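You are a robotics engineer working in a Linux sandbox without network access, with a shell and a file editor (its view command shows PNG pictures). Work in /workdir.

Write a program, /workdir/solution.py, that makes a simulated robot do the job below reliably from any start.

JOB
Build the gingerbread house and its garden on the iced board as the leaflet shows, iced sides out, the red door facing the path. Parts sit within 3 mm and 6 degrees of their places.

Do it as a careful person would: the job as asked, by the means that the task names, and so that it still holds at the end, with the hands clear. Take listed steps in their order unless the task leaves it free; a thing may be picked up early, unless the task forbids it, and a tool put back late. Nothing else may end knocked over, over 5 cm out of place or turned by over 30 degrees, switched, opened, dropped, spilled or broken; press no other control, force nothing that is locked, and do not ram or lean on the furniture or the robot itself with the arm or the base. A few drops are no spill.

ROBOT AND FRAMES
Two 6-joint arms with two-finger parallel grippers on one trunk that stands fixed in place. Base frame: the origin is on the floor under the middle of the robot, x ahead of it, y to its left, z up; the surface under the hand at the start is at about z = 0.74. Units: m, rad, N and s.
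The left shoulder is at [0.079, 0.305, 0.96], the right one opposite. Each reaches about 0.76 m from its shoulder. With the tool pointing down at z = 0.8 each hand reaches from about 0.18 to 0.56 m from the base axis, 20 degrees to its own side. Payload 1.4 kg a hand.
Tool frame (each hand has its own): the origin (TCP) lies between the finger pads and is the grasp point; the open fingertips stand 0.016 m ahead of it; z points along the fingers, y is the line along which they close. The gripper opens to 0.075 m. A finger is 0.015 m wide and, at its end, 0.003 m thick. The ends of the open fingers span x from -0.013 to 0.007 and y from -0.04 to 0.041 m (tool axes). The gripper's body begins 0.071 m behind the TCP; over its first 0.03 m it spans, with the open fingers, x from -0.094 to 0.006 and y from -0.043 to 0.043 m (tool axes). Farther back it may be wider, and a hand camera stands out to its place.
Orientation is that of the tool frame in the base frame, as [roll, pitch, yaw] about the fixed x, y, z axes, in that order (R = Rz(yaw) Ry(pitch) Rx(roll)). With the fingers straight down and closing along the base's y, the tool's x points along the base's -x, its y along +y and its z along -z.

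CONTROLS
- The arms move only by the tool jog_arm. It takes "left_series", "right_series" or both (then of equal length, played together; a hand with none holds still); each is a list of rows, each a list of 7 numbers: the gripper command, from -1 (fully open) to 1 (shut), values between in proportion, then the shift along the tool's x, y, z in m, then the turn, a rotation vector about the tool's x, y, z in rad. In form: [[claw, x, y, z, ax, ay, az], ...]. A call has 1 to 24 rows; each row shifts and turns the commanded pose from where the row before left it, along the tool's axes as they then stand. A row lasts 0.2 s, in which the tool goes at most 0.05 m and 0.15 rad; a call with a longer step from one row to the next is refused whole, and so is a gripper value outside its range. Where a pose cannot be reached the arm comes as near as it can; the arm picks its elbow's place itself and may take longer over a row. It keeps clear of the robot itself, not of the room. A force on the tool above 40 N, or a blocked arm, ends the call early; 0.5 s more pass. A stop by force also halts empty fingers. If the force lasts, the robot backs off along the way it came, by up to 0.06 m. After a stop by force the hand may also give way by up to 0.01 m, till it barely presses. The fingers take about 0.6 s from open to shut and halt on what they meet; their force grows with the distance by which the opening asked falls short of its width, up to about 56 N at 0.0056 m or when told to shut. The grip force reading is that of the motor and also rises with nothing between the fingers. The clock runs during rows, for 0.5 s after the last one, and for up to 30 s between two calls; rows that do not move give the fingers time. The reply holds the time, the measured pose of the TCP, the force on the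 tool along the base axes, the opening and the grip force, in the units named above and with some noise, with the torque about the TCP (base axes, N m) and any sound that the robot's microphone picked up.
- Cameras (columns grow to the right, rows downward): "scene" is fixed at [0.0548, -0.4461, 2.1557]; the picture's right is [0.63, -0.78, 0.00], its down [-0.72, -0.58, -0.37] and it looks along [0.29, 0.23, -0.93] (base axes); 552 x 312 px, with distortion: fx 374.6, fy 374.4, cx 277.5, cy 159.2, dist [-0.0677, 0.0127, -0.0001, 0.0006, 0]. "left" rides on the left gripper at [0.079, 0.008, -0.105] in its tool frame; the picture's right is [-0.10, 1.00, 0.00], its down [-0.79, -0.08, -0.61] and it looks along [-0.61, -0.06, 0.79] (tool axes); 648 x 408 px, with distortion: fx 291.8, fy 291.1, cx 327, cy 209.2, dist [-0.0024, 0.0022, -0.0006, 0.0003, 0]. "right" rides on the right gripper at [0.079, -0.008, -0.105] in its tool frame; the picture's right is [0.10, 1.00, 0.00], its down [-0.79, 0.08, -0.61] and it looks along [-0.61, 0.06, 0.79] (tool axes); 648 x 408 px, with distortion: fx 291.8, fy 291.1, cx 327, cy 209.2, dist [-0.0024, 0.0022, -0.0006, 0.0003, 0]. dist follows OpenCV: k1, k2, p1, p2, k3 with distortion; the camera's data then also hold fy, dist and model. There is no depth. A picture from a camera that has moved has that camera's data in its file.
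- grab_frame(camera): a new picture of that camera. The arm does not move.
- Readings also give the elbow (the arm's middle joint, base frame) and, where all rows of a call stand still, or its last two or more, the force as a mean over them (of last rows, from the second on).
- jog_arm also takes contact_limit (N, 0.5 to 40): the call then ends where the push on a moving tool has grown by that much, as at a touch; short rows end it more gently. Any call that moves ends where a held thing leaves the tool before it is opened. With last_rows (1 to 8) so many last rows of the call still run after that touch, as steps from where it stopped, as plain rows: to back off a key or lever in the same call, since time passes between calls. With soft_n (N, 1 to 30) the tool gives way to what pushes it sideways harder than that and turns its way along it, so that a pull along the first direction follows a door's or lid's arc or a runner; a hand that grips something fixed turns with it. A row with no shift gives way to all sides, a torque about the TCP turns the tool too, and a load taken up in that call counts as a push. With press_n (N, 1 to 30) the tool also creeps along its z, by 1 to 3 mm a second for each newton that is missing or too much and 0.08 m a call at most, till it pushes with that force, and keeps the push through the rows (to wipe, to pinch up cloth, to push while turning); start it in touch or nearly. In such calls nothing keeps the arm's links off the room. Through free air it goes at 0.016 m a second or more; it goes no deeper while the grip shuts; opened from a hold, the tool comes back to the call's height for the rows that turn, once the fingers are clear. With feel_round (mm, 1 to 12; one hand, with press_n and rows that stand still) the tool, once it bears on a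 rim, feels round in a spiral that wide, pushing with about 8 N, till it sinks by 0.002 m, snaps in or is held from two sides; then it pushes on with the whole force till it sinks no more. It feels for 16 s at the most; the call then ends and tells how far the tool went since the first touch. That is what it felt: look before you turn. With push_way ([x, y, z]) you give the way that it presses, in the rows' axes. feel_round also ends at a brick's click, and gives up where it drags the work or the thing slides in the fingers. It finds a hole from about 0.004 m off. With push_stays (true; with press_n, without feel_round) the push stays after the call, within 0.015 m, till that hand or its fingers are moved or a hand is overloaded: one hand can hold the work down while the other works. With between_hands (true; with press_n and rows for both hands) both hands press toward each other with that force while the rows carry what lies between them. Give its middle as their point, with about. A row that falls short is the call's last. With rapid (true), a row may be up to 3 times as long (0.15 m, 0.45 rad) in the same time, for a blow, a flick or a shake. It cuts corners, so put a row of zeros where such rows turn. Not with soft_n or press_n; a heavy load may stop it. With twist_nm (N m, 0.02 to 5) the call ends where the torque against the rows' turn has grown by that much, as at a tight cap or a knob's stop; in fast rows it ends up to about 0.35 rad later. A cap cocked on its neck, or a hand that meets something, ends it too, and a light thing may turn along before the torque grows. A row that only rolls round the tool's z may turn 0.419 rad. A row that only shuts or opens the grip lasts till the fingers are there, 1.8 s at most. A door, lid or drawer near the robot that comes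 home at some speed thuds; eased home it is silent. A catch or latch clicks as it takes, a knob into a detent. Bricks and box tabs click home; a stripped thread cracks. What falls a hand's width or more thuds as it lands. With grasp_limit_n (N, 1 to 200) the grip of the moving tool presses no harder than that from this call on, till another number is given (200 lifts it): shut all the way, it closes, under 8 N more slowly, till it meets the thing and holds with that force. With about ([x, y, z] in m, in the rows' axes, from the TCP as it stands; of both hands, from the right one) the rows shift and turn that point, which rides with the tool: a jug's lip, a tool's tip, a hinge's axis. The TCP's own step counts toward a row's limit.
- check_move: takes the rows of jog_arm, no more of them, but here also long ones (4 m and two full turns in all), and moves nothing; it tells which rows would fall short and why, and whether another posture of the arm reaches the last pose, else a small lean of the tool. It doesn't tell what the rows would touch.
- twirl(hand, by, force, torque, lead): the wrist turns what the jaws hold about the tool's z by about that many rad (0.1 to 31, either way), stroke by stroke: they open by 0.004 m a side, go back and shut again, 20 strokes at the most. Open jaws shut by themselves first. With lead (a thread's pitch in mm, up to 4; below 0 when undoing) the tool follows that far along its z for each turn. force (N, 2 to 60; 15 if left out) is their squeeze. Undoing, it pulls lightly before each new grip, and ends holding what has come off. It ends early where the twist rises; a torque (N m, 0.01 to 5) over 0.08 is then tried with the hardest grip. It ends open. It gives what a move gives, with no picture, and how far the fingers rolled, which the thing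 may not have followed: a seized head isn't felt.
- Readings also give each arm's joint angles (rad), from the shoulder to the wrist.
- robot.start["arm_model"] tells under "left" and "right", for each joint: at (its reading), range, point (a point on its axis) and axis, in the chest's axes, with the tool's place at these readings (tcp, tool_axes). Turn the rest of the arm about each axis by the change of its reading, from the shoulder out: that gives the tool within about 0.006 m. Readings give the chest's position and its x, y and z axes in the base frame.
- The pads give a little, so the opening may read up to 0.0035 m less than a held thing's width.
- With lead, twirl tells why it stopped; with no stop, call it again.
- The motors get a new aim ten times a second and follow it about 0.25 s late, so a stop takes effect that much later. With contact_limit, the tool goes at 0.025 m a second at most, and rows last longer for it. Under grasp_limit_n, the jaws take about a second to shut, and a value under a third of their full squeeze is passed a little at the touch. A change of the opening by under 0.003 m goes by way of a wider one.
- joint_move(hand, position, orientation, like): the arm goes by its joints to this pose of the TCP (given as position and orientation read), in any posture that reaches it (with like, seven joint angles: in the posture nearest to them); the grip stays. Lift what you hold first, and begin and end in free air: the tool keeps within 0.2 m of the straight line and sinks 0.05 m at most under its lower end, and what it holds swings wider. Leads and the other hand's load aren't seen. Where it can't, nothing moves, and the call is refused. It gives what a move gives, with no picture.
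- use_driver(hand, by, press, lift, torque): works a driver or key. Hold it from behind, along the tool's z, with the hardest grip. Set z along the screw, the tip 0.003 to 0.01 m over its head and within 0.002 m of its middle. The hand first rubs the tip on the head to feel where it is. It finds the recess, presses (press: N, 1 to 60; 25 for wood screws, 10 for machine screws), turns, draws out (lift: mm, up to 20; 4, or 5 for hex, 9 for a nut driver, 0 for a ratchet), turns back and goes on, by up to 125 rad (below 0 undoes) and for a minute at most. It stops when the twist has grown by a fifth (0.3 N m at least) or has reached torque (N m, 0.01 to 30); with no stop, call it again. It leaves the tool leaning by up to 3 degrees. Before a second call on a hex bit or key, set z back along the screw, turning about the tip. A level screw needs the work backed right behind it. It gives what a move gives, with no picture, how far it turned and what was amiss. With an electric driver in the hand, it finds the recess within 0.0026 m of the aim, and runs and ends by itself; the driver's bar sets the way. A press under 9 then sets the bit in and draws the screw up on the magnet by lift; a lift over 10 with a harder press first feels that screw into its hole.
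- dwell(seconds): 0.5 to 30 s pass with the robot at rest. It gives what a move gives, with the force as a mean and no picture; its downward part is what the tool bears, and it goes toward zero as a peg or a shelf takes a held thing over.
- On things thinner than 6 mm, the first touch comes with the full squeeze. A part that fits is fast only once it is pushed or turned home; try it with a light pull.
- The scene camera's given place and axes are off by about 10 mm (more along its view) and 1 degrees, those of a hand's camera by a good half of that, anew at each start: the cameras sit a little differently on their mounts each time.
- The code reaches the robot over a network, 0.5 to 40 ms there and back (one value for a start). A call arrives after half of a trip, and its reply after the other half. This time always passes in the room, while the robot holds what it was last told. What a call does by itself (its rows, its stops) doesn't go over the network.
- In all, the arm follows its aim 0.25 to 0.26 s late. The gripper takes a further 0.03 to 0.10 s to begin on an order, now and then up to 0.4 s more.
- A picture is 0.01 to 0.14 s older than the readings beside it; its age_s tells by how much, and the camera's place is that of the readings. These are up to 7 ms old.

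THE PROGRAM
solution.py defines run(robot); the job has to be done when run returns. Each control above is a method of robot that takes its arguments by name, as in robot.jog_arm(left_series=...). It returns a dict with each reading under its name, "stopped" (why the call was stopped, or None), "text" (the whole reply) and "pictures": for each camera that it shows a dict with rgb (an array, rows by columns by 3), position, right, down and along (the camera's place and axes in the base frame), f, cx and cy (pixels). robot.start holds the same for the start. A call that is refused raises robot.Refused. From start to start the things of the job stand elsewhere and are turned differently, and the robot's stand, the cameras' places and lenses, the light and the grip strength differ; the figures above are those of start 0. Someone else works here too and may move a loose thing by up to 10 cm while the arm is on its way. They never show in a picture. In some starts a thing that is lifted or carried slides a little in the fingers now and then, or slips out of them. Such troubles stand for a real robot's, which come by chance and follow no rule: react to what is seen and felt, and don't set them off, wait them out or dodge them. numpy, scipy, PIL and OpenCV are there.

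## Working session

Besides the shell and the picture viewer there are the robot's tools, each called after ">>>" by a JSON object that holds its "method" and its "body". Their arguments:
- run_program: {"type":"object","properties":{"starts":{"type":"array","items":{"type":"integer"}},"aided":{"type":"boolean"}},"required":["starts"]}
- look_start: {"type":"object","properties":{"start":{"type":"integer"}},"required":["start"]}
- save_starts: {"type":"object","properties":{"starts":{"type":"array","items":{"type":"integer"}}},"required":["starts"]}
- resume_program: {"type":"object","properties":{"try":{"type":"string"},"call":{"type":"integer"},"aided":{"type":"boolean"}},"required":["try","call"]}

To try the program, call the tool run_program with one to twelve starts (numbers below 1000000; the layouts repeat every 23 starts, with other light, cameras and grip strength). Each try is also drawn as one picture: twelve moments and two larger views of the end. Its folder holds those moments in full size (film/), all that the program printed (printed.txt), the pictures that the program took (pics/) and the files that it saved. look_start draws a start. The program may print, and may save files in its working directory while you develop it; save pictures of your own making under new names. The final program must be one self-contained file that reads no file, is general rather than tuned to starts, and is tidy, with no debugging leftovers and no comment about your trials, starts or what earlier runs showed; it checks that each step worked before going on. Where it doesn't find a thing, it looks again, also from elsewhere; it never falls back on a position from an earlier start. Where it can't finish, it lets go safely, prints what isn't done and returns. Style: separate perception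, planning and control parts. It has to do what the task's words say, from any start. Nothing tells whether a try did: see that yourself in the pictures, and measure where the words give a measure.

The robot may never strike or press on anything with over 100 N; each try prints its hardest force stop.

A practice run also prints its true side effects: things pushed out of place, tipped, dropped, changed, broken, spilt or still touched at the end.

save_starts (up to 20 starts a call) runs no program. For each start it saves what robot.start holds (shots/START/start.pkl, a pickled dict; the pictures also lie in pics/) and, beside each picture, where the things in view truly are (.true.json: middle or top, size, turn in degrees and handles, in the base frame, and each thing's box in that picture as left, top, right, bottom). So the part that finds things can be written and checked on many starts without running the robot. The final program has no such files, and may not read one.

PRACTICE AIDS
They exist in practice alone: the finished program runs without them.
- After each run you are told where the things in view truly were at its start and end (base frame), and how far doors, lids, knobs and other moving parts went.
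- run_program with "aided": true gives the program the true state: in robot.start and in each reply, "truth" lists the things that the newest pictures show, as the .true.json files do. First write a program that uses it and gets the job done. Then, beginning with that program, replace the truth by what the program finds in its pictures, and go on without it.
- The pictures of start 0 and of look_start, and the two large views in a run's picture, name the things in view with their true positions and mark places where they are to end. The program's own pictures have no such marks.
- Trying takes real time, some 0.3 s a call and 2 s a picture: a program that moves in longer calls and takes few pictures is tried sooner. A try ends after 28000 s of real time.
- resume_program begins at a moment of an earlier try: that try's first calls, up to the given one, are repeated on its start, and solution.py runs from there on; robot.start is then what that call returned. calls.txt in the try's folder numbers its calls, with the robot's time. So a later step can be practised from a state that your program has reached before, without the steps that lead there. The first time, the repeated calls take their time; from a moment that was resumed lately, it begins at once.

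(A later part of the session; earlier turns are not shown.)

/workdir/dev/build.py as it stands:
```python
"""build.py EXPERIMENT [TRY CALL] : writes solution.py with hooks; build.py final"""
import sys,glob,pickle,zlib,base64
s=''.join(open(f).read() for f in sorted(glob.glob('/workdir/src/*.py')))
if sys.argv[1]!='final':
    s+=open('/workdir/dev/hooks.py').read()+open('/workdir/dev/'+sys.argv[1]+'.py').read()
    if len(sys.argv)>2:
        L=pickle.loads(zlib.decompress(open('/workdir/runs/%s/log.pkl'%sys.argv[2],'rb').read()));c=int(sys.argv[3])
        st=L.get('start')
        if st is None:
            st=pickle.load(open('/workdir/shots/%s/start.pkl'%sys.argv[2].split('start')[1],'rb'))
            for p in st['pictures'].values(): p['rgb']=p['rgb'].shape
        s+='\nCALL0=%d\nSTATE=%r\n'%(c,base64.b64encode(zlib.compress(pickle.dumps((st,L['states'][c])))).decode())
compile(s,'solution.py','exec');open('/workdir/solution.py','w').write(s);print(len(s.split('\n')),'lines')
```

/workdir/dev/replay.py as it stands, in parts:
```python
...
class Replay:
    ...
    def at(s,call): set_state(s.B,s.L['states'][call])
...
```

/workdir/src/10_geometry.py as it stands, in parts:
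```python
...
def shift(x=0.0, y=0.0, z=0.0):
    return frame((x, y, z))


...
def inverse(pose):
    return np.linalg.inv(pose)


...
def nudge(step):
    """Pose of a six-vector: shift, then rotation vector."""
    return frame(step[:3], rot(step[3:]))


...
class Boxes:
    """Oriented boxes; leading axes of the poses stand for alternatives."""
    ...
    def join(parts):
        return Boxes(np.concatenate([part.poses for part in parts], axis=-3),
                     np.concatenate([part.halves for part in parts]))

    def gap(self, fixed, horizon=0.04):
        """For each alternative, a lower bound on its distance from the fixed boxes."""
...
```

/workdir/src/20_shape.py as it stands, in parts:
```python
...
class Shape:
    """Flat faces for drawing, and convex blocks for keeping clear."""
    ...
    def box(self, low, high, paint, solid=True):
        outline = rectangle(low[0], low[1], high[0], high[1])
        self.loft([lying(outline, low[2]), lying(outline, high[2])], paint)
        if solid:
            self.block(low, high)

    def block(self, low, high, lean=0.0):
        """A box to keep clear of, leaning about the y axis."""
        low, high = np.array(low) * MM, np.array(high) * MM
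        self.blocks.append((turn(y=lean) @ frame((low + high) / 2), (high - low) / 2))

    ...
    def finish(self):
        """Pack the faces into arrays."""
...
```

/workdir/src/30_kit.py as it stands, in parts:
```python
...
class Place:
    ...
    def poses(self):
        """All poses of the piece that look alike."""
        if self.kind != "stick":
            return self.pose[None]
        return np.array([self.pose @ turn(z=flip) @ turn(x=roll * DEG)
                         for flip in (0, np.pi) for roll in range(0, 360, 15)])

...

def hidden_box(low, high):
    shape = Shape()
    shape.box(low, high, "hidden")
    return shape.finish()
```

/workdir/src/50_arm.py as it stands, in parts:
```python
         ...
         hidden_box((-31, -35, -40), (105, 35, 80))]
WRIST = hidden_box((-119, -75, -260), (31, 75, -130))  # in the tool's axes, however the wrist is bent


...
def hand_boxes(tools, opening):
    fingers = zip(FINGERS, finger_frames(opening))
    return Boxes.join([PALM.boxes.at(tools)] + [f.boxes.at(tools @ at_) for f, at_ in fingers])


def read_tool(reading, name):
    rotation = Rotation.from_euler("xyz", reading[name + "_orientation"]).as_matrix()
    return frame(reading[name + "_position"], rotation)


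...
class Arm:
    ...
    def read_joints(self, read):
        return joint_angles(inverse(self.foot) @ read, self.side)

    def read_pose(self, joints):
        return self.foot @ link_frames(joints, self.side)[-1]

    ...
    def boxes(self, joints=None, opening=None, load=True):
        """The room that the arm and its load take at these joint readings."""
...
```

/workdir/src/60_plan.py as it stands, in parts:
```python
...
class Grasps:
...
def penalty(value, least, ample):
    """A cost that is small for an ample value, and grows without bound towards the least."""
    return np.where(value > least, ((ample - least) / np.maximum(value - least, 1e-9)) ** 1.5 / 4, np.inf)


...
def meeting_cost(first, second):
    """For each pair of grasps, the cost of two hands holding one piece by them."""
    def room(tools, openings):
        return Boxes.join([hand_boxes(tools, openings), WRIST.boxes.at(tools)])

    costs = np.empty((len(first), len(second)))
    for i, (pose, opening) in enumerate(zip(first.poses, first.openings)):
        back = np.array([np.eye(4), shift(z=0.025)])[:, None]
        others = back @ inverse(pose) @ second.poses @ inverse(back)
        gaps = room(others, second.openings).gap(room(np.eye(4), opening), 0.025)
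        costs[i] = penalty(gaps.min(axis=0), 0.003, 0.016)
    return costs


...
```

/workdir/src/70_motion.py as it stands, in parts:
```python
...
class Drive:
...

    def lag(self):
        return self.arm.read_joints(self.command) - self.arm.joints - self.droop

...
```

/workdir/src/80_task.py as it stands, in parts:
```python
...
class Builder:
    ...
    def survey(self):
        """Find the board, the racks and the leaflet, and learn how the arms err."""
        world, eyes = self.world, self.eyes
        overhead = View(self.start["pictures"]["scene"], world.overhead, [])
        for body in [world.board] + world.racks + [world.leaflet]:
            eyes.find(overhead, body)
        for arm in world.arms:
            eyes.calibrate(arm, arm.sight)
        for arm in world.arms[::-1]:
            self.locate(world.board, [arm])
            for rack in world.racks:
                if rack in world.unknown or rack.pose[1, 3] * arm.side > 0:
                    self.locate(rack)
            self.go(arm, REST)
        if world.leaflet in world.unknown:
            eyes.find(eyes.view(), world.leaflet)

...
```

```bash
cd /workdir; cat > tmp/c1.py <<'E'
exec(open('/workdir/dev/replay.py').read())
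R=Replay('038');print(sorted(R.L['states']))
R.at(48);W=R.W;l,r=W.arms
print('held',l.held,r.held and r.held.name)
print('gap now',r.boxes().gap(l.boxes()))
name,kw,k=R.L['log'][48];print(k['text'][:900])
cmd=R.B.drives[r].command
for row in kw['right_series']:
    cmd=cmd@nudge(np.array(row[1:]));q=r.read_joints(cmd)
    b=r.boxes(q);lb=l.boxes()
    G=np.array([[Boxes(b.poses[i:i+1],b.halves[i:i+1]).gap(Boxes(lb.poses[j:j+1],lb.halves[j:j+1])) for j in range(len(lb.halves))] for i in range(len(b.halves))])
    print(q,cmd[:3,3],G.min().round(4),np.unravel_index(G.argmin(),G.shape))
print(r.read_joints(read_tool(k,'right')),l.joints)
E
python3 tmp/c1.py; python3 -c "
import cv2,numpy as np
a=[cv2.resize(cv2.imread('/workdir/runs/038_start2/film/'+f),None,fx=1,fy=1) for f in ('05_74s.png','06_92s.png')];print(a[0].shape)
h,w=a[0].shape[:2]
cv2.imwrite('/workdir/tmp/a.png',np.hstack([cv2.resize(i[h//3:,w//5:w*4//5],None,fx=640/(w*.6),fy=640/(w*.6),interpolation=cv2.INTER_CUBIC) for i in a]))"
```

```text
[2, 4, 7, 9, 27, 48, 49, 54, 58, 63, 67, 71, 76, 80]
held None window gable
gap now -0.019622515820672676
time: 94.3
left_position: [0.398, 0.131, 1.0087]
left_orientation: [-1.693, 0.335, -1.127]
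left_force: [4.0, -0.3, -0.3]
left_wrist_torque: [0.1, -0.06, 0.45]
left_grip_width: 0.0139
left_finger_force: 0.0
left_joint angles: [0.876, -0.075, 0.0, 2.498, -0.342, 2.901, 1.73]
left_elbow: [0.0581, 0.2993, 1.2227]
right_position: [0.4019, 0.0526, 0.9199]
right_orientation: [2.086, -0.412, 2.639]
right_force: [-5.0, -1.9, 0.5]
right_wrist_torque: [0.13, -0.34, -0.07]
right_grip_width: 0.0072
right_finger_force: 6.3
right_joint angles: [0.515, 0.485, 0.0, 2.086, -0.384, 0.897, 1.621]
right_elbow: [0.1838, -0.2282, 1.1931]
right joints allow a turn about the tool's z of: [0.349, -3.665]
chest position: [0.0002, -0.0002, 0.96]
chest axes: [[1.0, 0.0, -0.0001], [0.0, 1.0, 0.0], [0.0001, 0.0, 1.0]]
heard: crash
stops so far: 1, the hardest at 41 N
stopped in row 11 (right hand): the force on the to
[ 0.534  0.23   2.65  -1.121  1.429  1.809] [ 0.398 -0.024  0.963] -0.023 (np.int64(6), np.int64(6))
[ 0.514  0.268  2.575 -1.033  1.403  1.799] [ 0.414 -0.02   0.953] -0.0154 (np.int64(6), np.int64(6))
[ 0.495  0.307  2.5   -0.944  1.378  1.789] [ 0.429 -0.017  0.943] 0.0002 (np.int64(6), np.int64(6))
[ 0.475  0.345  2.425 -0.856  1.352  1.78 ] [ 0.443 -0.015  0.934] 0.0147 (np.int64(6), np.int64(6))
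[ 0.456  0.384  2.35  -0.767  1.326  1.77 ] [ 0.457 -0.014  0.925] 0.0287 (np.int64(6), np.int64(6))
[ 0.436  0.422  2.275 -0.679  1.301  1.76 ] [ 0.47  -0.014  0.916] 0.0335 (np.int64(6), np.int64(17))
[ 0.417  0.461  2.2   -0.591  1.275  1.75 ] [ 0.482 -0.015  0.908] 0.0351 (np.int64(6), np.int64(15))
[ 0.397  0.499  2.125 -0.502  1.249  1.74 ] [ 0.493 -0.017  0.9  ] 0.0374 (np.int64(6), np.int64(15))
[ 0.378  0.538  2.051 -0.414  1.224  1.731] [ 0.504 -0.019  0.893] 0.04 (np.int64(0), np.int64(0))
[ 0.358  0.576  1.976 -0.325  1.198  1.721] [ 0.514 -0.022  0.886] 0.04 (np.int64(0), np.int64(0))
[ 0.338  0.615  1.901 -0.237  1.173  1.711] [ 0.524 -0.026  0.88 ] 0.04 (np.int64(0), np.int64(0))
[ 0.319  0.653  1.826 -0.148  1.147  1.701] [ 0.532 -0.03   0.874] 0.04 (np.int64(0), np.int64(0))
[ 0.299  0.692  1.751 -0.06   1.121  1.692] [ 0.54  -0.035  0.869] 0.04 (np.int64(0), np.int64(0))
[0.28  0.73  1.676 0.028 1.096 1.682] [ 0.547 -0.04   0.865] 0.04 (np.int64(0), np.int64(0))
[0.26  0.769 1.601 0.117 1.07  1.672] [ 0.553 -0.046  0.861] 0.04 (np.int64(0), np.int64(0))
[0.241 0.807 1.527 0.205 1.045 1.662] [ 0.559 -0.052  0.858] 0.04 (np.int64(0), np.int64(0))
[0.221 0.846 1.452 0.294 1.019 1.652] [ 0.564 -0.059  0.855] 0.04 (np.int64(0), np.int64(0))
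[0.202 0.884 1.377 0.382 0.993 1.643] [ 0.568 -0.066  0.853] 0.04 (np.int64(0), np.int64(0))
[0.182 0.923 1.302 0.471 0.968 1.633] [ 0.572 -0.073  0.851] 0.04 (np.int64(0), np.int64(0))
[0.163 0.961 1.227 0.559 0.942 1.623] [ 0.574 -0.08   0.851] 0.04 (np.int64(0), np.int64(0))
[0.143 1.    1.152 0.647 0.917 1.613] [ 0.577 -0.088  0.85 ] 0.04 (np.int64(0), np.int64(0))
[0.124 1.038 1.077 0.736 0.891 1.604] [ 0.578 -0.096  0.851] 0.04 (np.int64(0), np.int64(0))
[0.104 1.077 1.002 0.824 0.865 1.594] [ 0.58  -0.104  0.851] 0.04 (np.int64(0), np.int64(0))
[0.085 1.115 0.928 0.913 0.84  1.584] [ 0.58  -0.112  0.853] 0.04 (np.int64(0), np.int64(0))
[ 0.516  0.485  2.085 -0.382  0.896  1.619] [ 0.963 -0.098  2.51  -0.379  2.577  1.725]
(400, 640, 3)
```

View /workdir/tmp/a.png

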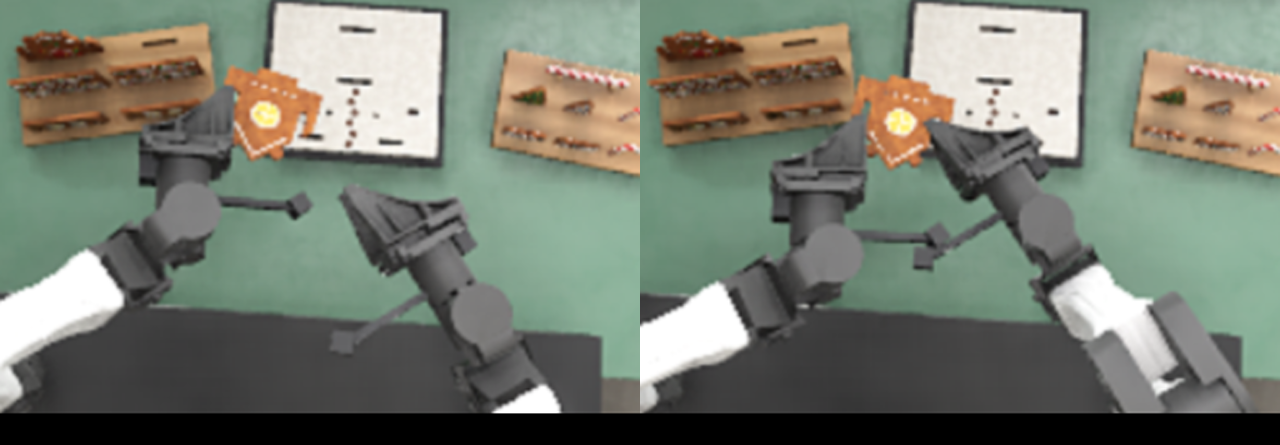

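```bash
cd /workdir; python3 - <<'E'
import re
def sub(f,a,b):
    s=open(f).read();assert s.count(a)==1,(f,a,s.count(a));open(f,'w').write(s.replace(a,b))
sub('src/60_plan.py','''    def room(tools, openings):
        return Boxes.join([hand_boxes(tools, openings), WRIST.boxes.at(tools)])

    costs = np.empty((len(first), len(second)))
    for i, (pose, opening) in enumerate(zip(first.poses, first.openings)):
        back = np.array([np.eye(4), shift(z=0.025)])[:, None]
        others = back @ inverse(pose) @ second.poses @ inverse(back)
        gaps = room(others, second.openings).gap(room(np.eye(4), opening), 0.025)
        costs[i] = penalty(gaps.min(axis=0), 0.003, 0.016)
    return costs
''','''    def room(tools, openings):
        return Boxes.join([hand_boxes(tools, openings), WAKE.boxes.at(tools)])

    costs = np.empty((len(first), len(second)))
    for i, (pose, opening) in enumerate(zip(first.poses, first.openings)):
        gaps = room(inverse(pose) @ second.poses, second.openings).gap(room(np.eye(4), opening), 0.025)
        costs[i] = penalty(gaps, 0.003, 0.016)
    return costs
''')
sub('src/50_arm.py','''WRIST = hidden_box((-119, -75, -260), (31, 75, -130))  # in the tool's axes, however the wrist is bent
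''','''WAKE = wake_shape()
''')
sub('src/30_kit.py','''def hidden_box(low, high):''','''def wake_shape():
    """The room behind a hand: for its wrist however bent, and for drawing back."""
    shape = Shape()
    shape.box((-119, -75, -300), (31, 75, -130), "hidden")
    shape.block((-94, -48, -130), (7, 48, -101))
    shape.block((31, -24, -192), (104, 24, -96))
    return shape.finish()


def hidden_box(low, high):''')
sub('src/70_motion.py','''    def lag(self):''','''    def regain(self):
        """A stop takes the command back to where the arm is, if the arm was pushed aside."""
        if np.abs(self.lag()).max() > 0.05:
            self.command = self.arm.read_pose(self.arm.joints)

    def lag(self):''')
sub('src/80_task.py','''        for arm in world.arms:
            piece, other = arm.held, world.other(arm)
''','''        for arm in world.arms:
            self.drives[arm].regain()
            piece, other = arm.held, world.other(arm)
''')
E
cat tmp/k8.py; cat dev/layouts.py | head -40
```

```text
exec(open('/workdir/dev/lib.py').read());exec(open('/workdir/dev/layouts.py').read())
PL=None;thin=sys.argv[1]=='thin'
for n in map(int,sys.argv[2:]):
    W=true_world(n)
    if PL is None:
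        PL=Planner(W)
        if thin: PL.grasps={k:g[g.widths<0.012] for k,g in PL.grasps.items()}
    PL.world=W;line=[];t=time.time()
    for pl in W.places:
        P=[p for p in W.pieces if p.name==pl.kind and p.parent is not W.board]
        R=min((PL.route(p,pl,[(a,PL.takes(a,p)) for a in W.arms]) for p in P),key=lambda r:r.cost);p=R.piece
        line.append('%4.1f:%-7s'%(R.cost,''.join(a.name[0].upper() if g.widths>0.012 else a.name[0] for a,g in R.holds)));p.parent=W.board;p.local=pl.pose
    print('%2d'%n,W.board.pose[:2,3],*[l[:9] for l in line],'%.0fs'%(time.time()-t),flush=True)
BOARDS={}
def true_world(n):
    st=start_of(n);W=World(st);T=truth_of(n);F=pickle.load(open('/workdir/tmp/found_all.pkl','rb'))[n]
    for r in W.racks: x,y,a=T[r.name];r.local=shift(x,y,RACK_Z)@turn(z=a*DEG)
    err=np.mean([F[r.name][:2,3]-r.local[:2,3] for r in W.racks if r.name in F],axis=0)
    if 'board' in T: b=T['board'][:2]
    else:
        b=F['board'][:2,3]-err if 'board' in F else np.array([0.555,-0.05])
        b=(0.505+round((b[0]-0.505)/0.05)*0.05,round(b[1]/0.05)*0.05)
    W.board.local=shift(*b,BOARD_Z)@FACING
    W.unknown=[]
    if 'leaflet' in F: W.leaflet.local=shift(*(-err),0)@F['leaflet']
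    else: W.unknown=[W.leaflet]
    return W
```

```bash
cd /workdir; cat > dev/sub.py <<'E'
def sub(f,a,b):
    import glob
    f=glob.glob('/workdir/src/%s*'%f)[0] if f[0].isdigit() else f
    s=open(f).read();assert s.count(a)==1,(f,a[:60],s.count(a));open(f,'w').write(s.replace(a,b))
E
export OMP_NUM_THREADS=1 OPENBLAS_NUM_THREADS=1; (python3 tmp/k8.py all 0 1 2 3 4 5 6 7 8 9 10 > tmp/k8a.txt &) ; python3 tmp/k8.py all 11 12 13 14 15 16 17 18 19 20 21 22 > tmp/k8b.txt; sleep 5; cat tmp/k8a.txt tmp/k8b.txt; python3 dev/build.py x1
```

```text
 0 [ 0.505 -0.15 ] 11.0:rlR   2.0:L     6.5:r    15.2:rlr   2.0:r     7.4:lr    2.3:r     0.9:r     0.7:r     0.4:r     0.2:r     1.6:r     1.5:r    7s
 1 [ 0.555 -0.05 ] 12.7:LrL   1.9:L    10.3:l    16.8:lr    7.1:lr    7.9:lr    4.3:r    12.5:rlr  10.3:rlr   1.4:r     0.7:r     2.6:r     1.7:r    8s
 2 [ 0.505 -0.1  ] 10.6:lr    0.6:l     7.8:lr   12.0:rlr   5.8:lr    5.3:l     2.6:r     1.0:r     1.1:r     0.5:r     0.3:r     1.6:r     1.6:r    9s
 3 [0.555 0.   ] 11.9:lR    2.0:L     6.5:l    14.3:lr    2.4:r     6.9:lr   12.2:rl   12.6:rlr  10.5:rlr  12.9:rlr   9.9:rlr   3.4:r     2.4:R    15s
 4 [ 0.505 -0.15 ] 11.4:rlR   2.0:L     6.5:r    15.2:rlr   4.9:r     7.8:lr    2.2:r     0.9:r     0.9:r     6.1:l     0.3:r     2.5:r     1.5:r    7s
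 5 [0.505 0.   ]  9.0:Lr    0.6:l     4.0:l     6.6:l     5.8:lr    8.3:lr    7.0:r    12.5:rlr   2.4:r     0.8:r     0.4:r     1.9:r     1.4:r    12s
 6 [0.505 0.   ] 10.2:Lr    1.9:L     2.6:l     6.6:l     7.0:lr    8.8:lr    3.7:r    12.4:rlr   0.8:r     0.7:r     0.5:r     1.9:r     1.4:r    7s
 7 [0.555 0.05 ] 11.8:lR    2.0:L     2.6:l    15.1:lr    2.5:l     6.7:lr    7.6:l    12.5:rlr  10.2:rlr   0.3:l     0.8:r     1.6:l     2.3:l    12s
 8 [0.505 0.   ]  5.6:lr    1.0:l     2.2:l     6.6:l     7.1:lr    7.4:lr    3.7:r    12.5:rlr   2.2:r     0.8:r     0.4:r     1.9:l     1.6:r    6s
 9 [0.505 0.   ]  9.1:Lr    2.0:L     2.3:l     6.6:l     inf:      inf:      3.7:r    12.5:rlr  10.3:rlr   0.9:r     0.5:r     1.9:l     2.0:r    7s
10 [ 0.505 -0.05 ] 12.5:Lrl   2.0:L     6.6:l     9.5:lr   12.2:lrl   inf:      3.5:r    12.4:rlr   0.9:r     0.6:r     0.3:r     1.8:r     1.5:r    8s
11 [0.505 0.05 ]  6.1:lr    1.9:L     2.1:l     2.7:l     1.2:l     6.7:lr    4.9:r    12.5:rlr  10.2:rlr   3.0:l     0.7:r     1.9:l     1.5:r    5s
12 [ 0.505 -0.05 ]  5.7:lr    0.6:l     2.9:r    15.1:rlr   2.6:r     7.3:lr    6.8:r    12.5:rlr  10.6:rlr   1.4:r     1.4:r     1.9:r     1.4:r    8s
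13 [ 0.505 -0.05 ]  9.1:Lr    0.5:l     8.2:lr   15.5:lr    5.6:lr    7.4:lr    3.5:r    12.5:rlr   1.0:r     0.7:r     0.3:r     1.8:r     1.5:r    8s
14 [ 0.505 -0.05 ]  5.3:lr    2.0:L     2.7:r    15.2:lr    0.9:r     7.3:lr    3.5:r    12.4:rlr   0.8:r     0.6:l     0.3:r     1.8:r     1.5:r    8s
15 [ 0.505 -0.05 ]  5.5:lr    0.8:l     4.3:r    15.3:lr    1.5:r     7.3:lr    3.4:r    12.5:rlr   1.2:r     0.7:r     0.4:r     1.8:r     1.5:r    8s
16 [ 0.555 -0.15 ] 10.8:rlR   1.2:r     2.4:r    12.5:rlr   0.6:r     7.3:lr    3.5:r     1.6:r    10.2:rlr   0.9:r     0.7:r     1.7:r     1.6:r    8s
17 [ 0.555 -0.1  ] 11.5:lrL   1.4:l    11.6:lr   16.4:lr    5.7:lr   11.2:lrl   6.8:r    12.5:rlr   1.4:r     0.8:r     0.4:r     1.9:r     1.4:r    9s
18 [ 0.505 -0.05 ] 11.9:Lr    0.4:l     8.2:lr   16.1:lr    5.6:lr    8.4:lr    3.5:r    12.4:rlr   0.8:r     0.6:r     0.4:r     1.9:r     1.4:r    8s
19 [ 0.555 -0.05 ] 10.9:rlR   2.0:L     6.7:r    15.1:lr    0.9:r     7.3:lr   12.1:rl   12.5:rlr   1.6:r     1.1:r     0.4:r     2.3:r     1.5:r    12s
20 [ 0.505 -0.1  ] 11.1:Lr    2.0:L     7.3:l    12.0:rlr   6.8:r     7.5:lr    2.5:r     1.0:r     1.0:r     0.6:r     0.3:r     1.6:r     1.6:r    8s
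21 [ 0.505 -0.05 ]  2.0:l     1.3:r     2.6:r    14.5:rlr   0.7:r     7.3:lr    3.4:r    12.4:rlr   0.7:r     0.6:r     0.5:r     1.9:r     1.4:r    7s
22 [ 0.505 -0.1  ]  9.6:lr    0.7:l     2.6:r    14.6:rlr   2.7:r     4.7:l     5.8:r     1.0:r     0.8:r     0.6:r     0.3:r     1.6:r     1.4:r    6s
2589 lines
```

>>> {"method": "run_program", "body": {"starts": [21,2], "aided": true}}

```text
start 21: the program ran to its end; ended at 409 s after 264 calls; force stops 0; side effects: gb wall is still touched; picture: runs/039_start21/film.png
truly, at the start (base frame, m): gingerbread door gable middle [0.443, 0.328, 0.806], turned -109.0 degrees; gingerbread window gable middle [0.396, 0.194, 0.806], turned -109.0 degrees; gingerbread side wall middle [0.341, 0.364, 0.775], turned -109.0 degrees; gingerbread side wall middle [0.294, 0.23, 0.775], turned -109.0 degrees; gingerbread roof panel middle [0.392, 0.346, 0.79], turned -109.0 degrees; gingerbread roof panel middle [0.345, 0.212, 0.79], turned -109.0 degrees; peppermint stick middle [0.547, -0.378, 0.771], turned -31.0 degrees; tall gingerbread tree middle [0.544, -0.286, 0.791], turned -121.0 degrees; small gingerbread tree middle [0.506, -0.349, 0.781], turned -121.0 degrees; gingerbread fence middle [0.499, -0.256, 0.769], turned -121.0 degrees; gingerbread fence middle [0.459, -0.323, 0.769], turned -121.0 degrees; candy cane middle [0.426, -0.379, 0.784], turned -121.0 degrees; candy cane middle [0.467, -0.415, 0.784], turned -121.0 degrees; wall panel rack middle [0.368, 0.279, 0.749], turned -109.0 degrees; garden piece rack middle [0.502, -0.352, 0.755], turned -121.0 degrees; iced house board middle [0.505, -0.05, 0.753], turned -90.0 degrees
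truly, at the end (base frame, m): gingerbread door gable middle [0.5, -0.051, 0.815], turned -90.0 degrees; gingerbread window gable middle [0.578, -0.05, 0.815], turned 89.0 degrees; gingerbread side wall middle [0.535, -0.093, 0.835], turned 0.0 degrees; gingerbread side wall middle [0.54, -0.008, 0.795], turned 180.0 degrees; gingerbread roof panel middle [0.392, 0.346, 0.79], turned -109.0 degrees; gingerbread roof panel middle [0.345, 0.212, 0.79], turned -109.0 degrees; peppermint stick middle [0.547, -0.378, 0.771], turned -31.0 degrees; tall gingerbread tree middle [0.544, -0.286, 0.791], turned -121.0 degrees; small gingerbread tree middle [0.506, -0.349, 0.781], turned -121.0 degrees; gingerbread fence middle [0.499, -0.256, 0.769], turned -121.0 degrees; gingerbread fence middle [0.459, -0.323, 0.769], turned -121.0 degrees; candy cane middle [0.426, -0.379, 0.784], turned -121.0 degrees; candy cane middle [0.467, -0.415, 0.784], turned -121.0 degrees; iced house board middle [0.505, -0.05, 0.753], turned -90.0 degrees; garden piece rack middle [0.502, -0.352, 0.755], turned -121.0 degrees; gingerbread leaflet middle [0.781, -0.294, 0.873], turned -92.0 degrees
 h(0.3 -0.8 17.2) p32(1.4 -0.0 9.5)F3 h(-0.9 0.8 11.4) p34(-1.0 -0.9 0.8)F4 s36(0.3 -0.8 0.9)   UNPLACED back gable    fit16 N 39l 40r: board 1073/0.9
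  !! call 57 STOPPED stopped in row 6 (right hand): the held thing left the tool; the commanded pose is now the measured one
Trying again: the right arm was stopped: stopped in row 6 (right hand): the held thing left the tool; the commanded pose is now the measured one.
   SLID fit20 [ -2  -1  -9  49  67 -48]
   SLID fit25 [ -6   2   6  -6 123 -47]
 h(1.4 2.2 40.8) p212(1.1 -0.1 23.7)F1 h(1.1 -0.1 23.7) p213(1.5 -0.5 14.5)F1 h(1.5 -0.5 14.5) p214(1.6 -0.8 4.4)F2 h(1.6 -0.8 4.4) p215(0.6 1.0 -0.4)
Trying again: the wall cannot be made out in the fingers.
Trying again: no free way for the right arm.
Trying again: no free way for the right arm.
== call 264 t=409 real=691 end; pictures 89
MISSING ['right wall', 'left roof', 'right roof', 'ridge', 'left cane', 'right cane', 'left tree', 'right tree', 'left fence', 'right fence']

start 2: the program ran to its end; ended at 1006 s after 620 calls; force stops 0; side effects: gb ridge is still touched; picture: runs/039_start2/film.png
truly, at the start (base frame, m): gingerbread door gable middle [0.514, 0.335, 0.806], turned -79.0 degrees; gingerbread window gable middle [0.542, 0.195, 0.806], turned -79.0 degrees; gingerbread side wall middle [0.408, 0.313, 0.775], turned -79.0 degrees; gingerbread side wall middle [0.436, 0.174, 0.775], turned -79.0 degrees; gingerbread roof panel middle [0.461, 0.324, 0.79], turned -79.0 degrees; gingerbread roof panel middle [0.489, 0.185, 0.79], turned -79.0 degrees; peppermint stick middle [0.53, -0.442, 0.771], turned -8.0 degrees; tall gingerbread tree middle [0.49, -0.358, 0.791], turned -98.0 degrees; small gingerbread tree middle [0.481, -0.432, 0.781], turned -98.0 degrees; gingerbread fence middle [0.437, -0.349, 0.769], turned -98.0 degrees; gingerbread fence middle [0.427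, -0.427, 0.769], turned -98.0 degrees; candy cane middle [0.418, -0.491, 0.784], turned -98.0 degrees; candy cane middle [0.47, -0.508, 0.784], turned -98.0 degrees; wall panel rack middle [0.475, 0.254, 0.749], turned -79.0 degrees; garden piece rack middle [0.478, -0.435, 0.755], turned -98.0 degrees
truly, at the end (base frame, m): gingerbread door gable middle [0.5, -0.099, 0.815], turned -91.0 degrees; gingerbread window gable middle [0.579, -0.1, 0.815], turned 89.0 degrees; gingerbread side wall middle [0.541, -0.057, 0.795], turned 180.0 degrees; gingerbread side wall middle [0.54, -0.141, 0.795], turned 0.0 degrees; gingerbread roof panel middle [0.54, -0.065, 0.845], turned 179.0 degrees; gingerbread roof panel middle [0.538, -0.134, 0.845], turned -1.0 degrees; peppermint stick middle [0.539, -0.101, 0.899], turned -109.0 degrees; tall gingerbread tree middle [0.49, -0.358, 0.791], turned -98.0 degrees; small gingerbread tree middle [0.48, -0.432, 0.781], turned -97.0 degrees; gingerbread fence middle [0.436, -0.349, 0.769], turned -97.0 degrees; gingerbread fence middle [0.426, -0.427, 0.769], turned -97.0 degrees; candy cane middle [0.418, -0.491, 0.784], turned -98.0 degrees; candy cane middle [0.47, -0.508, 0.784], turned -98.0 degrees; iced house board middle [0.505, -0.1, 0.753], turned -90.0 degrees; gingerbread leaflet middle [0.784, -0.348, 0.873], turned -93.0 degrees; garden piece rack middle [0.477, -0.435, 0.755], turned -97.0 degrees
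   SLID fit13 [-1  0  4  0  4 -2]
   SLID fit37 [ 3  0 -2 -1 13 13]
   SLID fit47 [  2   0  -5  -7 -99  -9]
   SLID fit52 [ 0  0  1  0 74  4]
   SLID fit64 [-3  0  3  1  7  3]
   SLID fit74 [ -2   0   3   1 -20   4]
Trying again: the right arm was stopped: stopped in row 5 (right hand): the held thing left the tool; the commanded pose is now the measured one.
  !! call 620 STOPPED stopped in row 5 (right hand): the held thing left the tool; the commanded pose is now the measured one
Trying again: the right arm was stopped: stopped in row 5 (right hand): the held thing left the tool; the commanded pose is now the measured one.
== call 620 t=1006 real=1721 end; pictures 190
MISSING ['ridge', 'left cane', 'right cane', 'left tree', 'right tree', 'left fence', 'right fence']
```

```bash
cd /workdir; cat runs/039_start21/notes.txt | cut -c1-520
```

```text
 > locate board
 > locate garden rack
 > locate board
 > locate panel rack
 > take 2.4 l(w7 59,39 z-7+0-7 y+0+10+0 c1.5)
 > insert 0.8 
 h(0.3 -0.8 17.2) p32(1.4 -0.0 9.5)F3 h(-0.9 0.8 11.4) p34(-1.0 -0.9 0.8)F4 s36(0.3 -0.8 0.9)   UNPLACED back gable    fit16 N 39l 40r: board 1073/0.99, window gable 362/0.71 | left hand 1.5/4, window gable 0.8/66
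 placed40(0.3 -0.8 0.6)
== call 40 t=74 real=112 back gable
 > take 2.5 r(w67 0,94 z+0-9-5 y+10+0+0 c1.9)
   51 pinch right 67.0 -> 66.8 mm 3.9 N
 > insert 0.1 
  !! call 57 STOPPED stopped in row 6 (right hand): the held thing left the tool; the commanded pose is now the measured one
Trying again: the right arm was stopped: stopped in row 6 (right hand): the held thing left the tool; the commanded pose is now the measured one.
 > insert 0.1 
   SLID fit20 [ -2  -1  -9  49  67 -48]
 > insert 0.1 
   SLID fit25 [ -6   2   6  -6 123 -47]
 > insert 0.1 
 h(-0.1 -1.2 21.2) p66(0.5 -1.4 4.6)F1 h(0.5 -1.4 4.6) p67(-0.0 -0.2 0.4)F1 s68(-0.8 0.4 1.1) placed71(-0.2 0.5 0.5)
== call 71 t=118 real=179 back gable
 > take 1.0 r(w7 33,67 z-9+0-5 y+0-10+0 c0.7)
 > insert 0.3 
 h(1.4 -2.7 18.8) p100(0.1 -0.8 10.5)F3 h(-0.2 -1.6 12.5) p102(-0.5 -0.6 10.5)F4 s104(0.5 -2.6 11.4) h(0.4 -2.0 13.9) p106(-0.6 0.7 5.0)F2 h(-0.6 0.7 5.0) p107(0.0 1.4 0.7)F2 s109(0.6 0.1 0.3) placed113(0.6 0.1 0.3)
== call 113 t=173 real=269 front gable
 > take 2.4 r(w7 -3,53 z-5+0-9 y+0-10+0 c1.4)
 > insert 0.6 
 h(-0.2 -1.1 35.3 ~0.6) p139(-0.0 -0.4 23.0)F2 h(-0.0 -0.4 23.0) p140(0.8 -1.9 9.7)F1 h(0.8 -1.9 9.7) p141(-0.2 -0.5 0.0)F3 s143(-0.2 -0.1 -0.3) placed147(-0.2 -0.2 -0.2)
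== call 147 t=225 real=345 left wall
 > take 13.5 r(w7 57,47 z-7+0-7 y+0-10+0 c2.1) l(w7 -2,5 z-5+0+9 y+0-10+0 c0.1) r(w7 -13,52 z+3+0-10 y+0+10+0 c2.2)
 > hand_over 11.4 l(w7 -2,5 z-5+0+9 y+0-10+0 c0.1)
 > hand_over 7.0 r(w7 -13,52 z+3+0-10 y+0+10+0 c2.2)
 > insert 0.9 
 h(1.4 2.2 40.8) p212(1.1 -0.1 23.7)F1 h(1.1 -0.1 23.7) p213(1.5 -0.5 14.5)F1 h(1.5 -0.5 14.5) p214(1.6 -0.8 4.4)F2 h(1.6 -0.8 4.4) p215(0.6 1.0 -0.4)F2   TRACK FAILED    fit81 N 216r 217l: wall 91/0.38, board 428/1.00, door gable 987/0.85, window gable 71/0.75, wall 171/0.88 | right hand 1.2/3, wall 1.4/14
Trying again: the wall cannot be made out in the fingers.
 > insert 0.8 
 h(-0.4 -0.0 35.8 ~0.6) p225(0.9 -2.3 14.9 ~0.7)F1 h(0.9 -2.3 14.9 ~0.7) p226(0.7 -1.6 0.4)F1   TRACK FAILED    fit93 N 227r 228l: wall 68/0.49, board 439/1.00, door gable 1029/0.66, window gable 71/0.75, wall 161/0.88 | wall 3.2/17
Trying again: the wall cannot be made out in the fingers.
 > insert 0.9 
 h(0.6 -0.9 32.8 ~0.6) p236(0.7 -2.1 17.1)F3 h(0.7 -2.1 17.1) p237(0.3 -1.1 6.0)F1 h(0.3 -1.1 6.0) p238(0.4 -0.8 -1.1)F3REJ   fit106 N 239r 240l: wall 82/0.49, board 461/1.00, door gable 1036/0.38, window gable 70/0.71, wall 171/0.84 | wall 2.4/11
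   TRACK FAILED    fit106 N 239r 240l: wall 82/0.49, board 461/1.00, door gable 1036/0.38, window gable 70/0.71, wall 171/0.84 | wall 2.4/11
Trying again: the wall cannot be made out in the fingers.
 > insert 0.9 
 h(-0.1 -0.0 38.4) p248(0.5 -1.8 23.3)F6 h(0.5 -1.8 23.3) p249(0.5 -1.1 20.4)F5 h(1.6 -4.9 21.9 ~0.6) p251(-0.5 -1.3 14.6)F1 h(-0.5 -1.3 14.6) p252(-0.3 -1.3 4.3)F1 h(-0.3 -1.3 4.3) p253(-0.0 -1.1 -0.8)F1   TRACK FAILED    fit118 N 254r 255l: wall 115/0.23, board 471/1.00, door gable 1023/0.47, window gable 67/0.66, wall 161/0.86 | wall 2.2/13
Trying again: the wall cannot be made out in the fingers.
 > insert 0.9 
   TRACK FAILED    fit126 N 261r 262l: wall 111/0.35, board 413/0.99, door gable 748/0.89, window gable 73/0.85, wall 138/0.88 | wall 0.8/13
Trying again: the wall cannot be made out in the fingers.
 > insert 0.9 
Trying again: no free way for the right arm.
 > insert 0.9 
Trying again: no free way for the right arm.
== call 264 t=409 real=691 end; pictures 89
MISSING ['right wall', 'left roof', 'right roof', 'ridge', 'left cane', 'right cane', 'left tree', 'right tree', 'left fence', 'right fence']
```

```bash
cd /workdir; cat runs/039_start2/notes.txt | cut -c1-420
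```

```text
 > locate board
 > locate garden rack
 > locate board
 > locate panel rack
 > take 10.5 l(w7 -11,80 z+3+0-10 y+0-10+0 c0.6) r(w7 10,1 z+5+0+9 y+0-10+0 c0.3) l(w7 18,73 z-10+0-3 y+0-10+0 c0.8)
 > hand_over 9.9 r(w7 10,1 z+5+0+9 y+0-10+0 c0.3)
   SLID fit13 [-1  0  4  0  4 -2]
 > hand_over 9.9 r(w7 10,1 z+5+0+9 y+0-10+0 c0.3)
 > hand_over 5.2 l(w7 18,73 z-10+0-3 y+0-10+0 c0.8)
 > insert 0.5 
 h(-1.0 -0.8 20.5) p81(-2.0 -0.9 3.2)F1 h(-2.0 -0.9 3.2) p82(-1.6 -0.2 -0.3)F3 s84(-0.1 -0.2 0.8) placed88(0.0 0.1 0.5)
== call 88 t=154 real=271 back gable
 > take 0.7 l(w7 -28,48 z+7+0-7 y+0+10+0 c0.6)
 > insert 0.2 
 h(-0.9 -0.7 20.0) p111(-0.9 -0.8 4.0)F0 h(-0.9 -0.8 4.0) p112(-0.6 -0.3 -0.4)F2 s114(-0.0 0.2 0.3) placed118(-0.4 -0.4 0.2)
== call 118 t=196 real=341 front gable
 > take 7.8 l(w7 -52,42 z+7+0-7 y+0-10+0 c0.8) r(w7 -3,53 z-5+0-9 y+0-10+0 c2.0)
 > hand_over 6.9 r(w7 -3,53 z-5+0-9 y+0-10+0 c2.0)
   SLID fit37 [ 3  0 -2 -1 13 13]
 > insert 0.8 
   SLID fit47 [  2   0  -5  -7 -99  -9]
 > hand_over 10.9 l(w7 31,4 z-9+0+5 y+0-10+0 c0.3)
   SLID fit52 [ 0  0  1  0 74  4]
 > hand_over 6.3 r(w7 -3,53 z-5+0-9 y+0-10+0 c2.1)
 > insert 0.7 
   SLID fit64 [-3  0  3  1  7  3]
 > hand_over 10.8 l(w7 31,4 z-9+0+5 y+0-10+0 c0.3)
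 > hand_over 6.3 r(w7 -3,53 z-5+0-9 y+0-10+0 c2.1)
 > insert 2.0 
   SLID fit74 [ -2   0   3   1 -20   4]
 h(0.6 -3.2 34.9) p247(-0.1 -2.2 21.9)F1 h(-0.1 -2.2 21.9) p248(0.3 -2.1 9.5)F1 h(0.3 -2.1 9.5) p249(0.3 -1.8 -0.6)F3   TRACK FAILED    fit82 N 250r: wall 59/0.17, board 299/0.73, door gable 1856/0.80, window gable 24/0.46 | wall 0.7/8
Trying again: the wall cannot be made out in the fingers.
 > insert 1.7 
   SLID fit84 [ -4   0   6   7 -29  -7]
 > hand_over 12.8 l(w7 31,5 z-5+0+9 y+0-10+0 c0.3)
   SLID fit89 [  3   0  -2 -13  41   8]
 > hand_over 12.7 l(w7 24,8 z-9+0+5 y+0-10+0 c0.2)
 > hand_over 8.3 r(w7 -3,53 z-5+0-9 y+0-10+0 c4.0)
   SLID fit96 [ -3   0  -2 -12  -2  -4]
 > insert 0.8 
   SLID fit105 [ -2   0   3   1 -13   1]
 h(0.7 -1.3 35.7) p305(0.6 -1.9 21.6)F1 h(0.6 -1.9 21.6) p306(0.8 -1.2 9.6)F2 h(0.8 -1.2 9.6) p307(0.2 -0.5 -0.7)F2   TRACK FAILED    fit113 N 308r: wall 51/0.47, board 265/0.73, door gable 1916/0.86, window gable 39/0.33 | wall 0.7/13
Trying again: the wall cannot be made out in the fingers.
 > insert 2.3 
 h(-0.1 -1.9 36.8) p313(-0.5 -0.1 23.7)F2 h(-0.5 -0.1 23.7) p314(-0.1 -0.3 12.3)F0 h(-0.1 -0.3 12.3) p315(0.2 -0.7 1.9)F2   TRACK FAILED    fit122 N 316r: wall 37/0.24, board 264/0.77, door gable 1840/0.87, window gable 23/0.52 | right hand 0.8/1, wall 1.3/34
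Trying again: the wall cannot be made out in the fingers.
 > insert 16.1 
 h(-1.1 -0.5 37.6) p321(-0.6 0.1 26.4)F1 h(-0.6 0.1 26.4) p322(-0.5 -0.1 15.4)F1 h(-0.5 -0.1 15.4) p323(0.1 -0.8 5.0)F1 h(0.1 -0.8 5.0) p324(0.0 -0.2 1.9)F2   TRACK FAILED    fit131 N 325r: wall 46/0.20, board 242/0.81, door gable 1810/0.83, window gable 32/0.47 | wall 1.8/26
Trying again: the wall cannot be made out in the fingers.
 > insert 5.5 
 h(-1.3 -1.1 37.6) p330(-0.7 -1.2 24.7)F1 h(-0.7 -1.2 24.7) p331(-0.4 -1.3 13.9)F2 h(-0.4 -1.3 13.9) p332(-0.2 -0.9 4.8)F1 h(-0.2 -0.9 4.8) p333(-0.5 -0.4 1.3)F4   TRACK FAILED    fit140 N 334r: wall 49/0.47, board 244/0.69, door gable 1909/0.75, window gable 34/0.18 | wall 1.1/15
Trying again: the wall cannot be made out in the fingers.
 > insert 4.3 
 h(-1.0 -1.6 39.0) p339(-1.0 0.9 28.6)F3 h(0.3 -2.4 30.0) p341(-0.4 -1.5 21.7)F1 h(-0.4 -1.5 21.7) p342(-0.3 -1.3 12.5)F1 h(-0.3 -1.3 12.5) p343(-0.7 -0.7 3.3)F1 h(-0.7 -0.7 3.3) p344(-0.4 -0.6 1.3)F3 s345(-0.3 -0.6 0.9) placed348(-0.4 -0.4 1.0)
== call 348 t=583 real=989 left wall
 > take 12.5 r(w7 38,49 z-7+0-7 y+0-10+0 c1.2) l(w7 -19,3 z+10+0+3 y+0+10+0 c0.3) r(w7 3,53 z+5+0-9 y+0+10+0 c2.1)
 > hand_over 11.3 l(w7 -19,3 z+10+0+3 y+0+10+0 c0.3)
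   SLID fit154 [  2   0  -3 -11   3   6]
   TRACK FAILED    fit162 N 379l 380r: wall 95/0.25, left finger 45/0.02, left finger 61/0.62, right finger 51/0.33, right finger 59/0.34 | left hand 0.7/1, wall 2.0/23
Trying again: the left hand missed the wall.
 > hand_over 11.3 l(w7 31,4 z-9+0+5 y+0-10+0 c0.3)
 > hand_over 6.3 r(w7 -13,52 z+3+0-10 y+0+10+0 c2.0)
 > insert 0.7 
 h(-1.0 -0.9 37.3) p435(-1.3 -0.4 21.8)F2 h(-1.3 -0.4 21.8) p436(-2.0 -0.6 11.2)F1 h(-2.0 -0.6 11.2) p437(-2.0 -0.5 0.5)F3   TRACK FAILED    fit180 N 438r 439l: wall 61/0.36, board 343/0.98, door gable 1208/0.79, window gable 71/0.66, wall 185/0.87 | right hand 1.4/3, wall 3.5/27
Trying again: the wall cannot be made out in the fingers.
 > insert 0.9 
 h(-0.7 -0.6 35.2) p447(-0.9 -0.6 20.8)F1 h(-0.9 -0.6 20.8) p448(-1.0 -0.5 9.4)F1 h(-1.0 -0.5 9.4) p449(-1.3 0.5 0.8)F3   TRACK FAILED    fit192 N 450r 451l: wall 86/0.35, board 333/0.97, door gable 1201/0.77, window gable 73/0.68, wall 183/0.87 | right hand 0.8/1, wall 3.2/23
Trying again: the wall cannot be made out in the fingers.
 > insert 1.0 
 h(-0.5 -1.2 34.0) p459(-0.5 -1.5 16.6)F1 h(-0.5 -1.5 16.6) p460(-0.9 -0.7 2.8)F1   TRACK FAILED    fit204 N 461r 462l: wall 81/0.40, board 335/0.93, door gable 1168/0.76, window gable 70/0.67, wall 178/0.88 | right hand 1.1/1, wall 1.2/17
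Trying again: the wall cannot be made out in the fingers.
 > insert 1.0 
 h(-0.9 0.1 34.6 ~0.6) p470(-0.4 -2.4 15.9)F2 h(-0.4 -2.4 15.9) p471(-0.6 -1.9 1.7)F1 s473(-0.5 -0.6 0.7) placed477(-0.3 -0.6 0.1)
== call 477 t=790 real=1387 right wall
 > take 5.7 l(w7 -58,72 z+7+0-7 y+0-10+0 c1.2) r(w7 2,76 z-5+0-9 y+0-10+0 c0.4)
 > hand_over 4.6 r(w7 2,76 z-5+0-9 y+0-10+0 c0.4)
   SLID fit221 [ 3  0 -3 -3  4 -6]
 > hand_over 4.6 r(w7 2,76 z-5+0-9 y+0-10+0 c0.4)
 > insert 0.1 
 h(-15.4 -1.3 10.1) p523(-9.1 -0.7 7.5 ~0.5)F2 h(-12.5 -1.1 7.6) p525(-2.3 1.6 2.8)F0 h(-2.3 1.6 2.8) p526(-0.8 2.6 0.4 ~0.6)F2 s528(-1.5 1.6 0.8) placed532(-1.1 0.1 0.7)
== call 532 t=874 real=1527 left roof
 > take 7.1 l(w7 7,74 z+0+0-10 y+0+10+0 c0.4) r(w7 -63,39 z+10+0-3 y+0+10+0 c2.5)
 > hand_over 6.7 r(w7 -63,39 z+10+0-3 y+0+10+0 c2.5)
   SLID fit235 [ 2  0 -5 -3  2 -1]
 > hand_over 6.7 r(w7 -63,39 z+10+0-3 y+0+10+0 c2.5)
 > insert 2.8 
   SLID fit245 [-1  0  3 -1 -8 -1]
 h(11.9 0.9 8.9 ~0.6) p577(2.9 1.3 2.7)F3 h(2.9 1.3 2.7) p578(3.1 3.7 3.1 ~1.3)F2 h(5.6 1.1 4.3) p580(2.3 -0.2 2.3 ~1.2)F3 s582(2.0 -0.5 2.3 ~1.0) h(4.9 0.7 3.9) p584(2.3 0.1 1.4 ~1.0)F3 s586(2.1 0.1 1.8 ~0.9) h(3.8 0.1 2.4) p588(0.9 -0.4 0.5 ~0.8)F3 s590(0.7 0.3 0.6 ~0.8) placed594(0.7 -1.7 0.1)
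== call 594 t=962 real=1669 right roof
 > take 5.5 r(w11 -23,12 z+3+0-10 y+0+10+0 c1.1)
  !! call 607 STOPPED stopped in row 7 (right hand): the held thing left the tool; the commanded pose is now the measured one
Trying again: the right arm was stopped: stopped in row 7 (right hand): the held thing left the tool; the commanded pose is now the measured one.
 > insert 4.0 
  !! call 609 STOPPED stopped in row 9 (right hand): the held thing left the tool; the commanded pose is now the measured one
Trying again: the right arm was stopped: stopped in row 9 (right hand): the held thing left the tool; the commanded pose is now the measured one.
 > insert 4.0 
  !! call 610 STOPPED stopped in row 7 (right hand): the held thing left the tool; the commanded pose is now the measured one
Trying again: the right arm was stopped: stopped in row 7 (right hand): the held thing left the tool; the commanded pose is now the measured one.
 > insert 4.0 
  !! call 611 STOPPED stopped in row 7 (right hand): the held thing left the tool; the commanded pose is now the measured one
Trying again: the right arm was stopped: stopped in row 7 (right hand): the held thing left the tool; the commanded pose is now the measured one.
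 > insert 4.0 
  !! call 614 STOPPED stopped in row 6 (right hand): the held thing left the tool; the commanded pose is now the measured one
Trying again: the right arm was stopped: stopped in row 6 (right hand): the held thing left the tool; the commanded pose is now the measured one.
 > insert 6.2 
  !! call 617 STOPPED stopped in row 5 (right hand): the held thing left the tool; the commanded pose is now the measured one
Trying again: the right arm was stopped: stopped in row 5 (right hand): the held thing left the tool; the commanded pose is now the measured one.
 > insert 7.0 
  !! call 620 STOPPED stopped in row 5 (right hand): the held thing left the tool; the commanded pose is now the measured one
Trying again: the right arm was stopped: stopped in row 5 (right hand): the held thing left the tool; the commanded pose is now the measured one.
== call 620 t=1006 real=1721 end; pictures 190
MISSING ['ridge', 'left cane', 'right cane', 'left tree', 'right tree', 'left fence', 'right fence']
```

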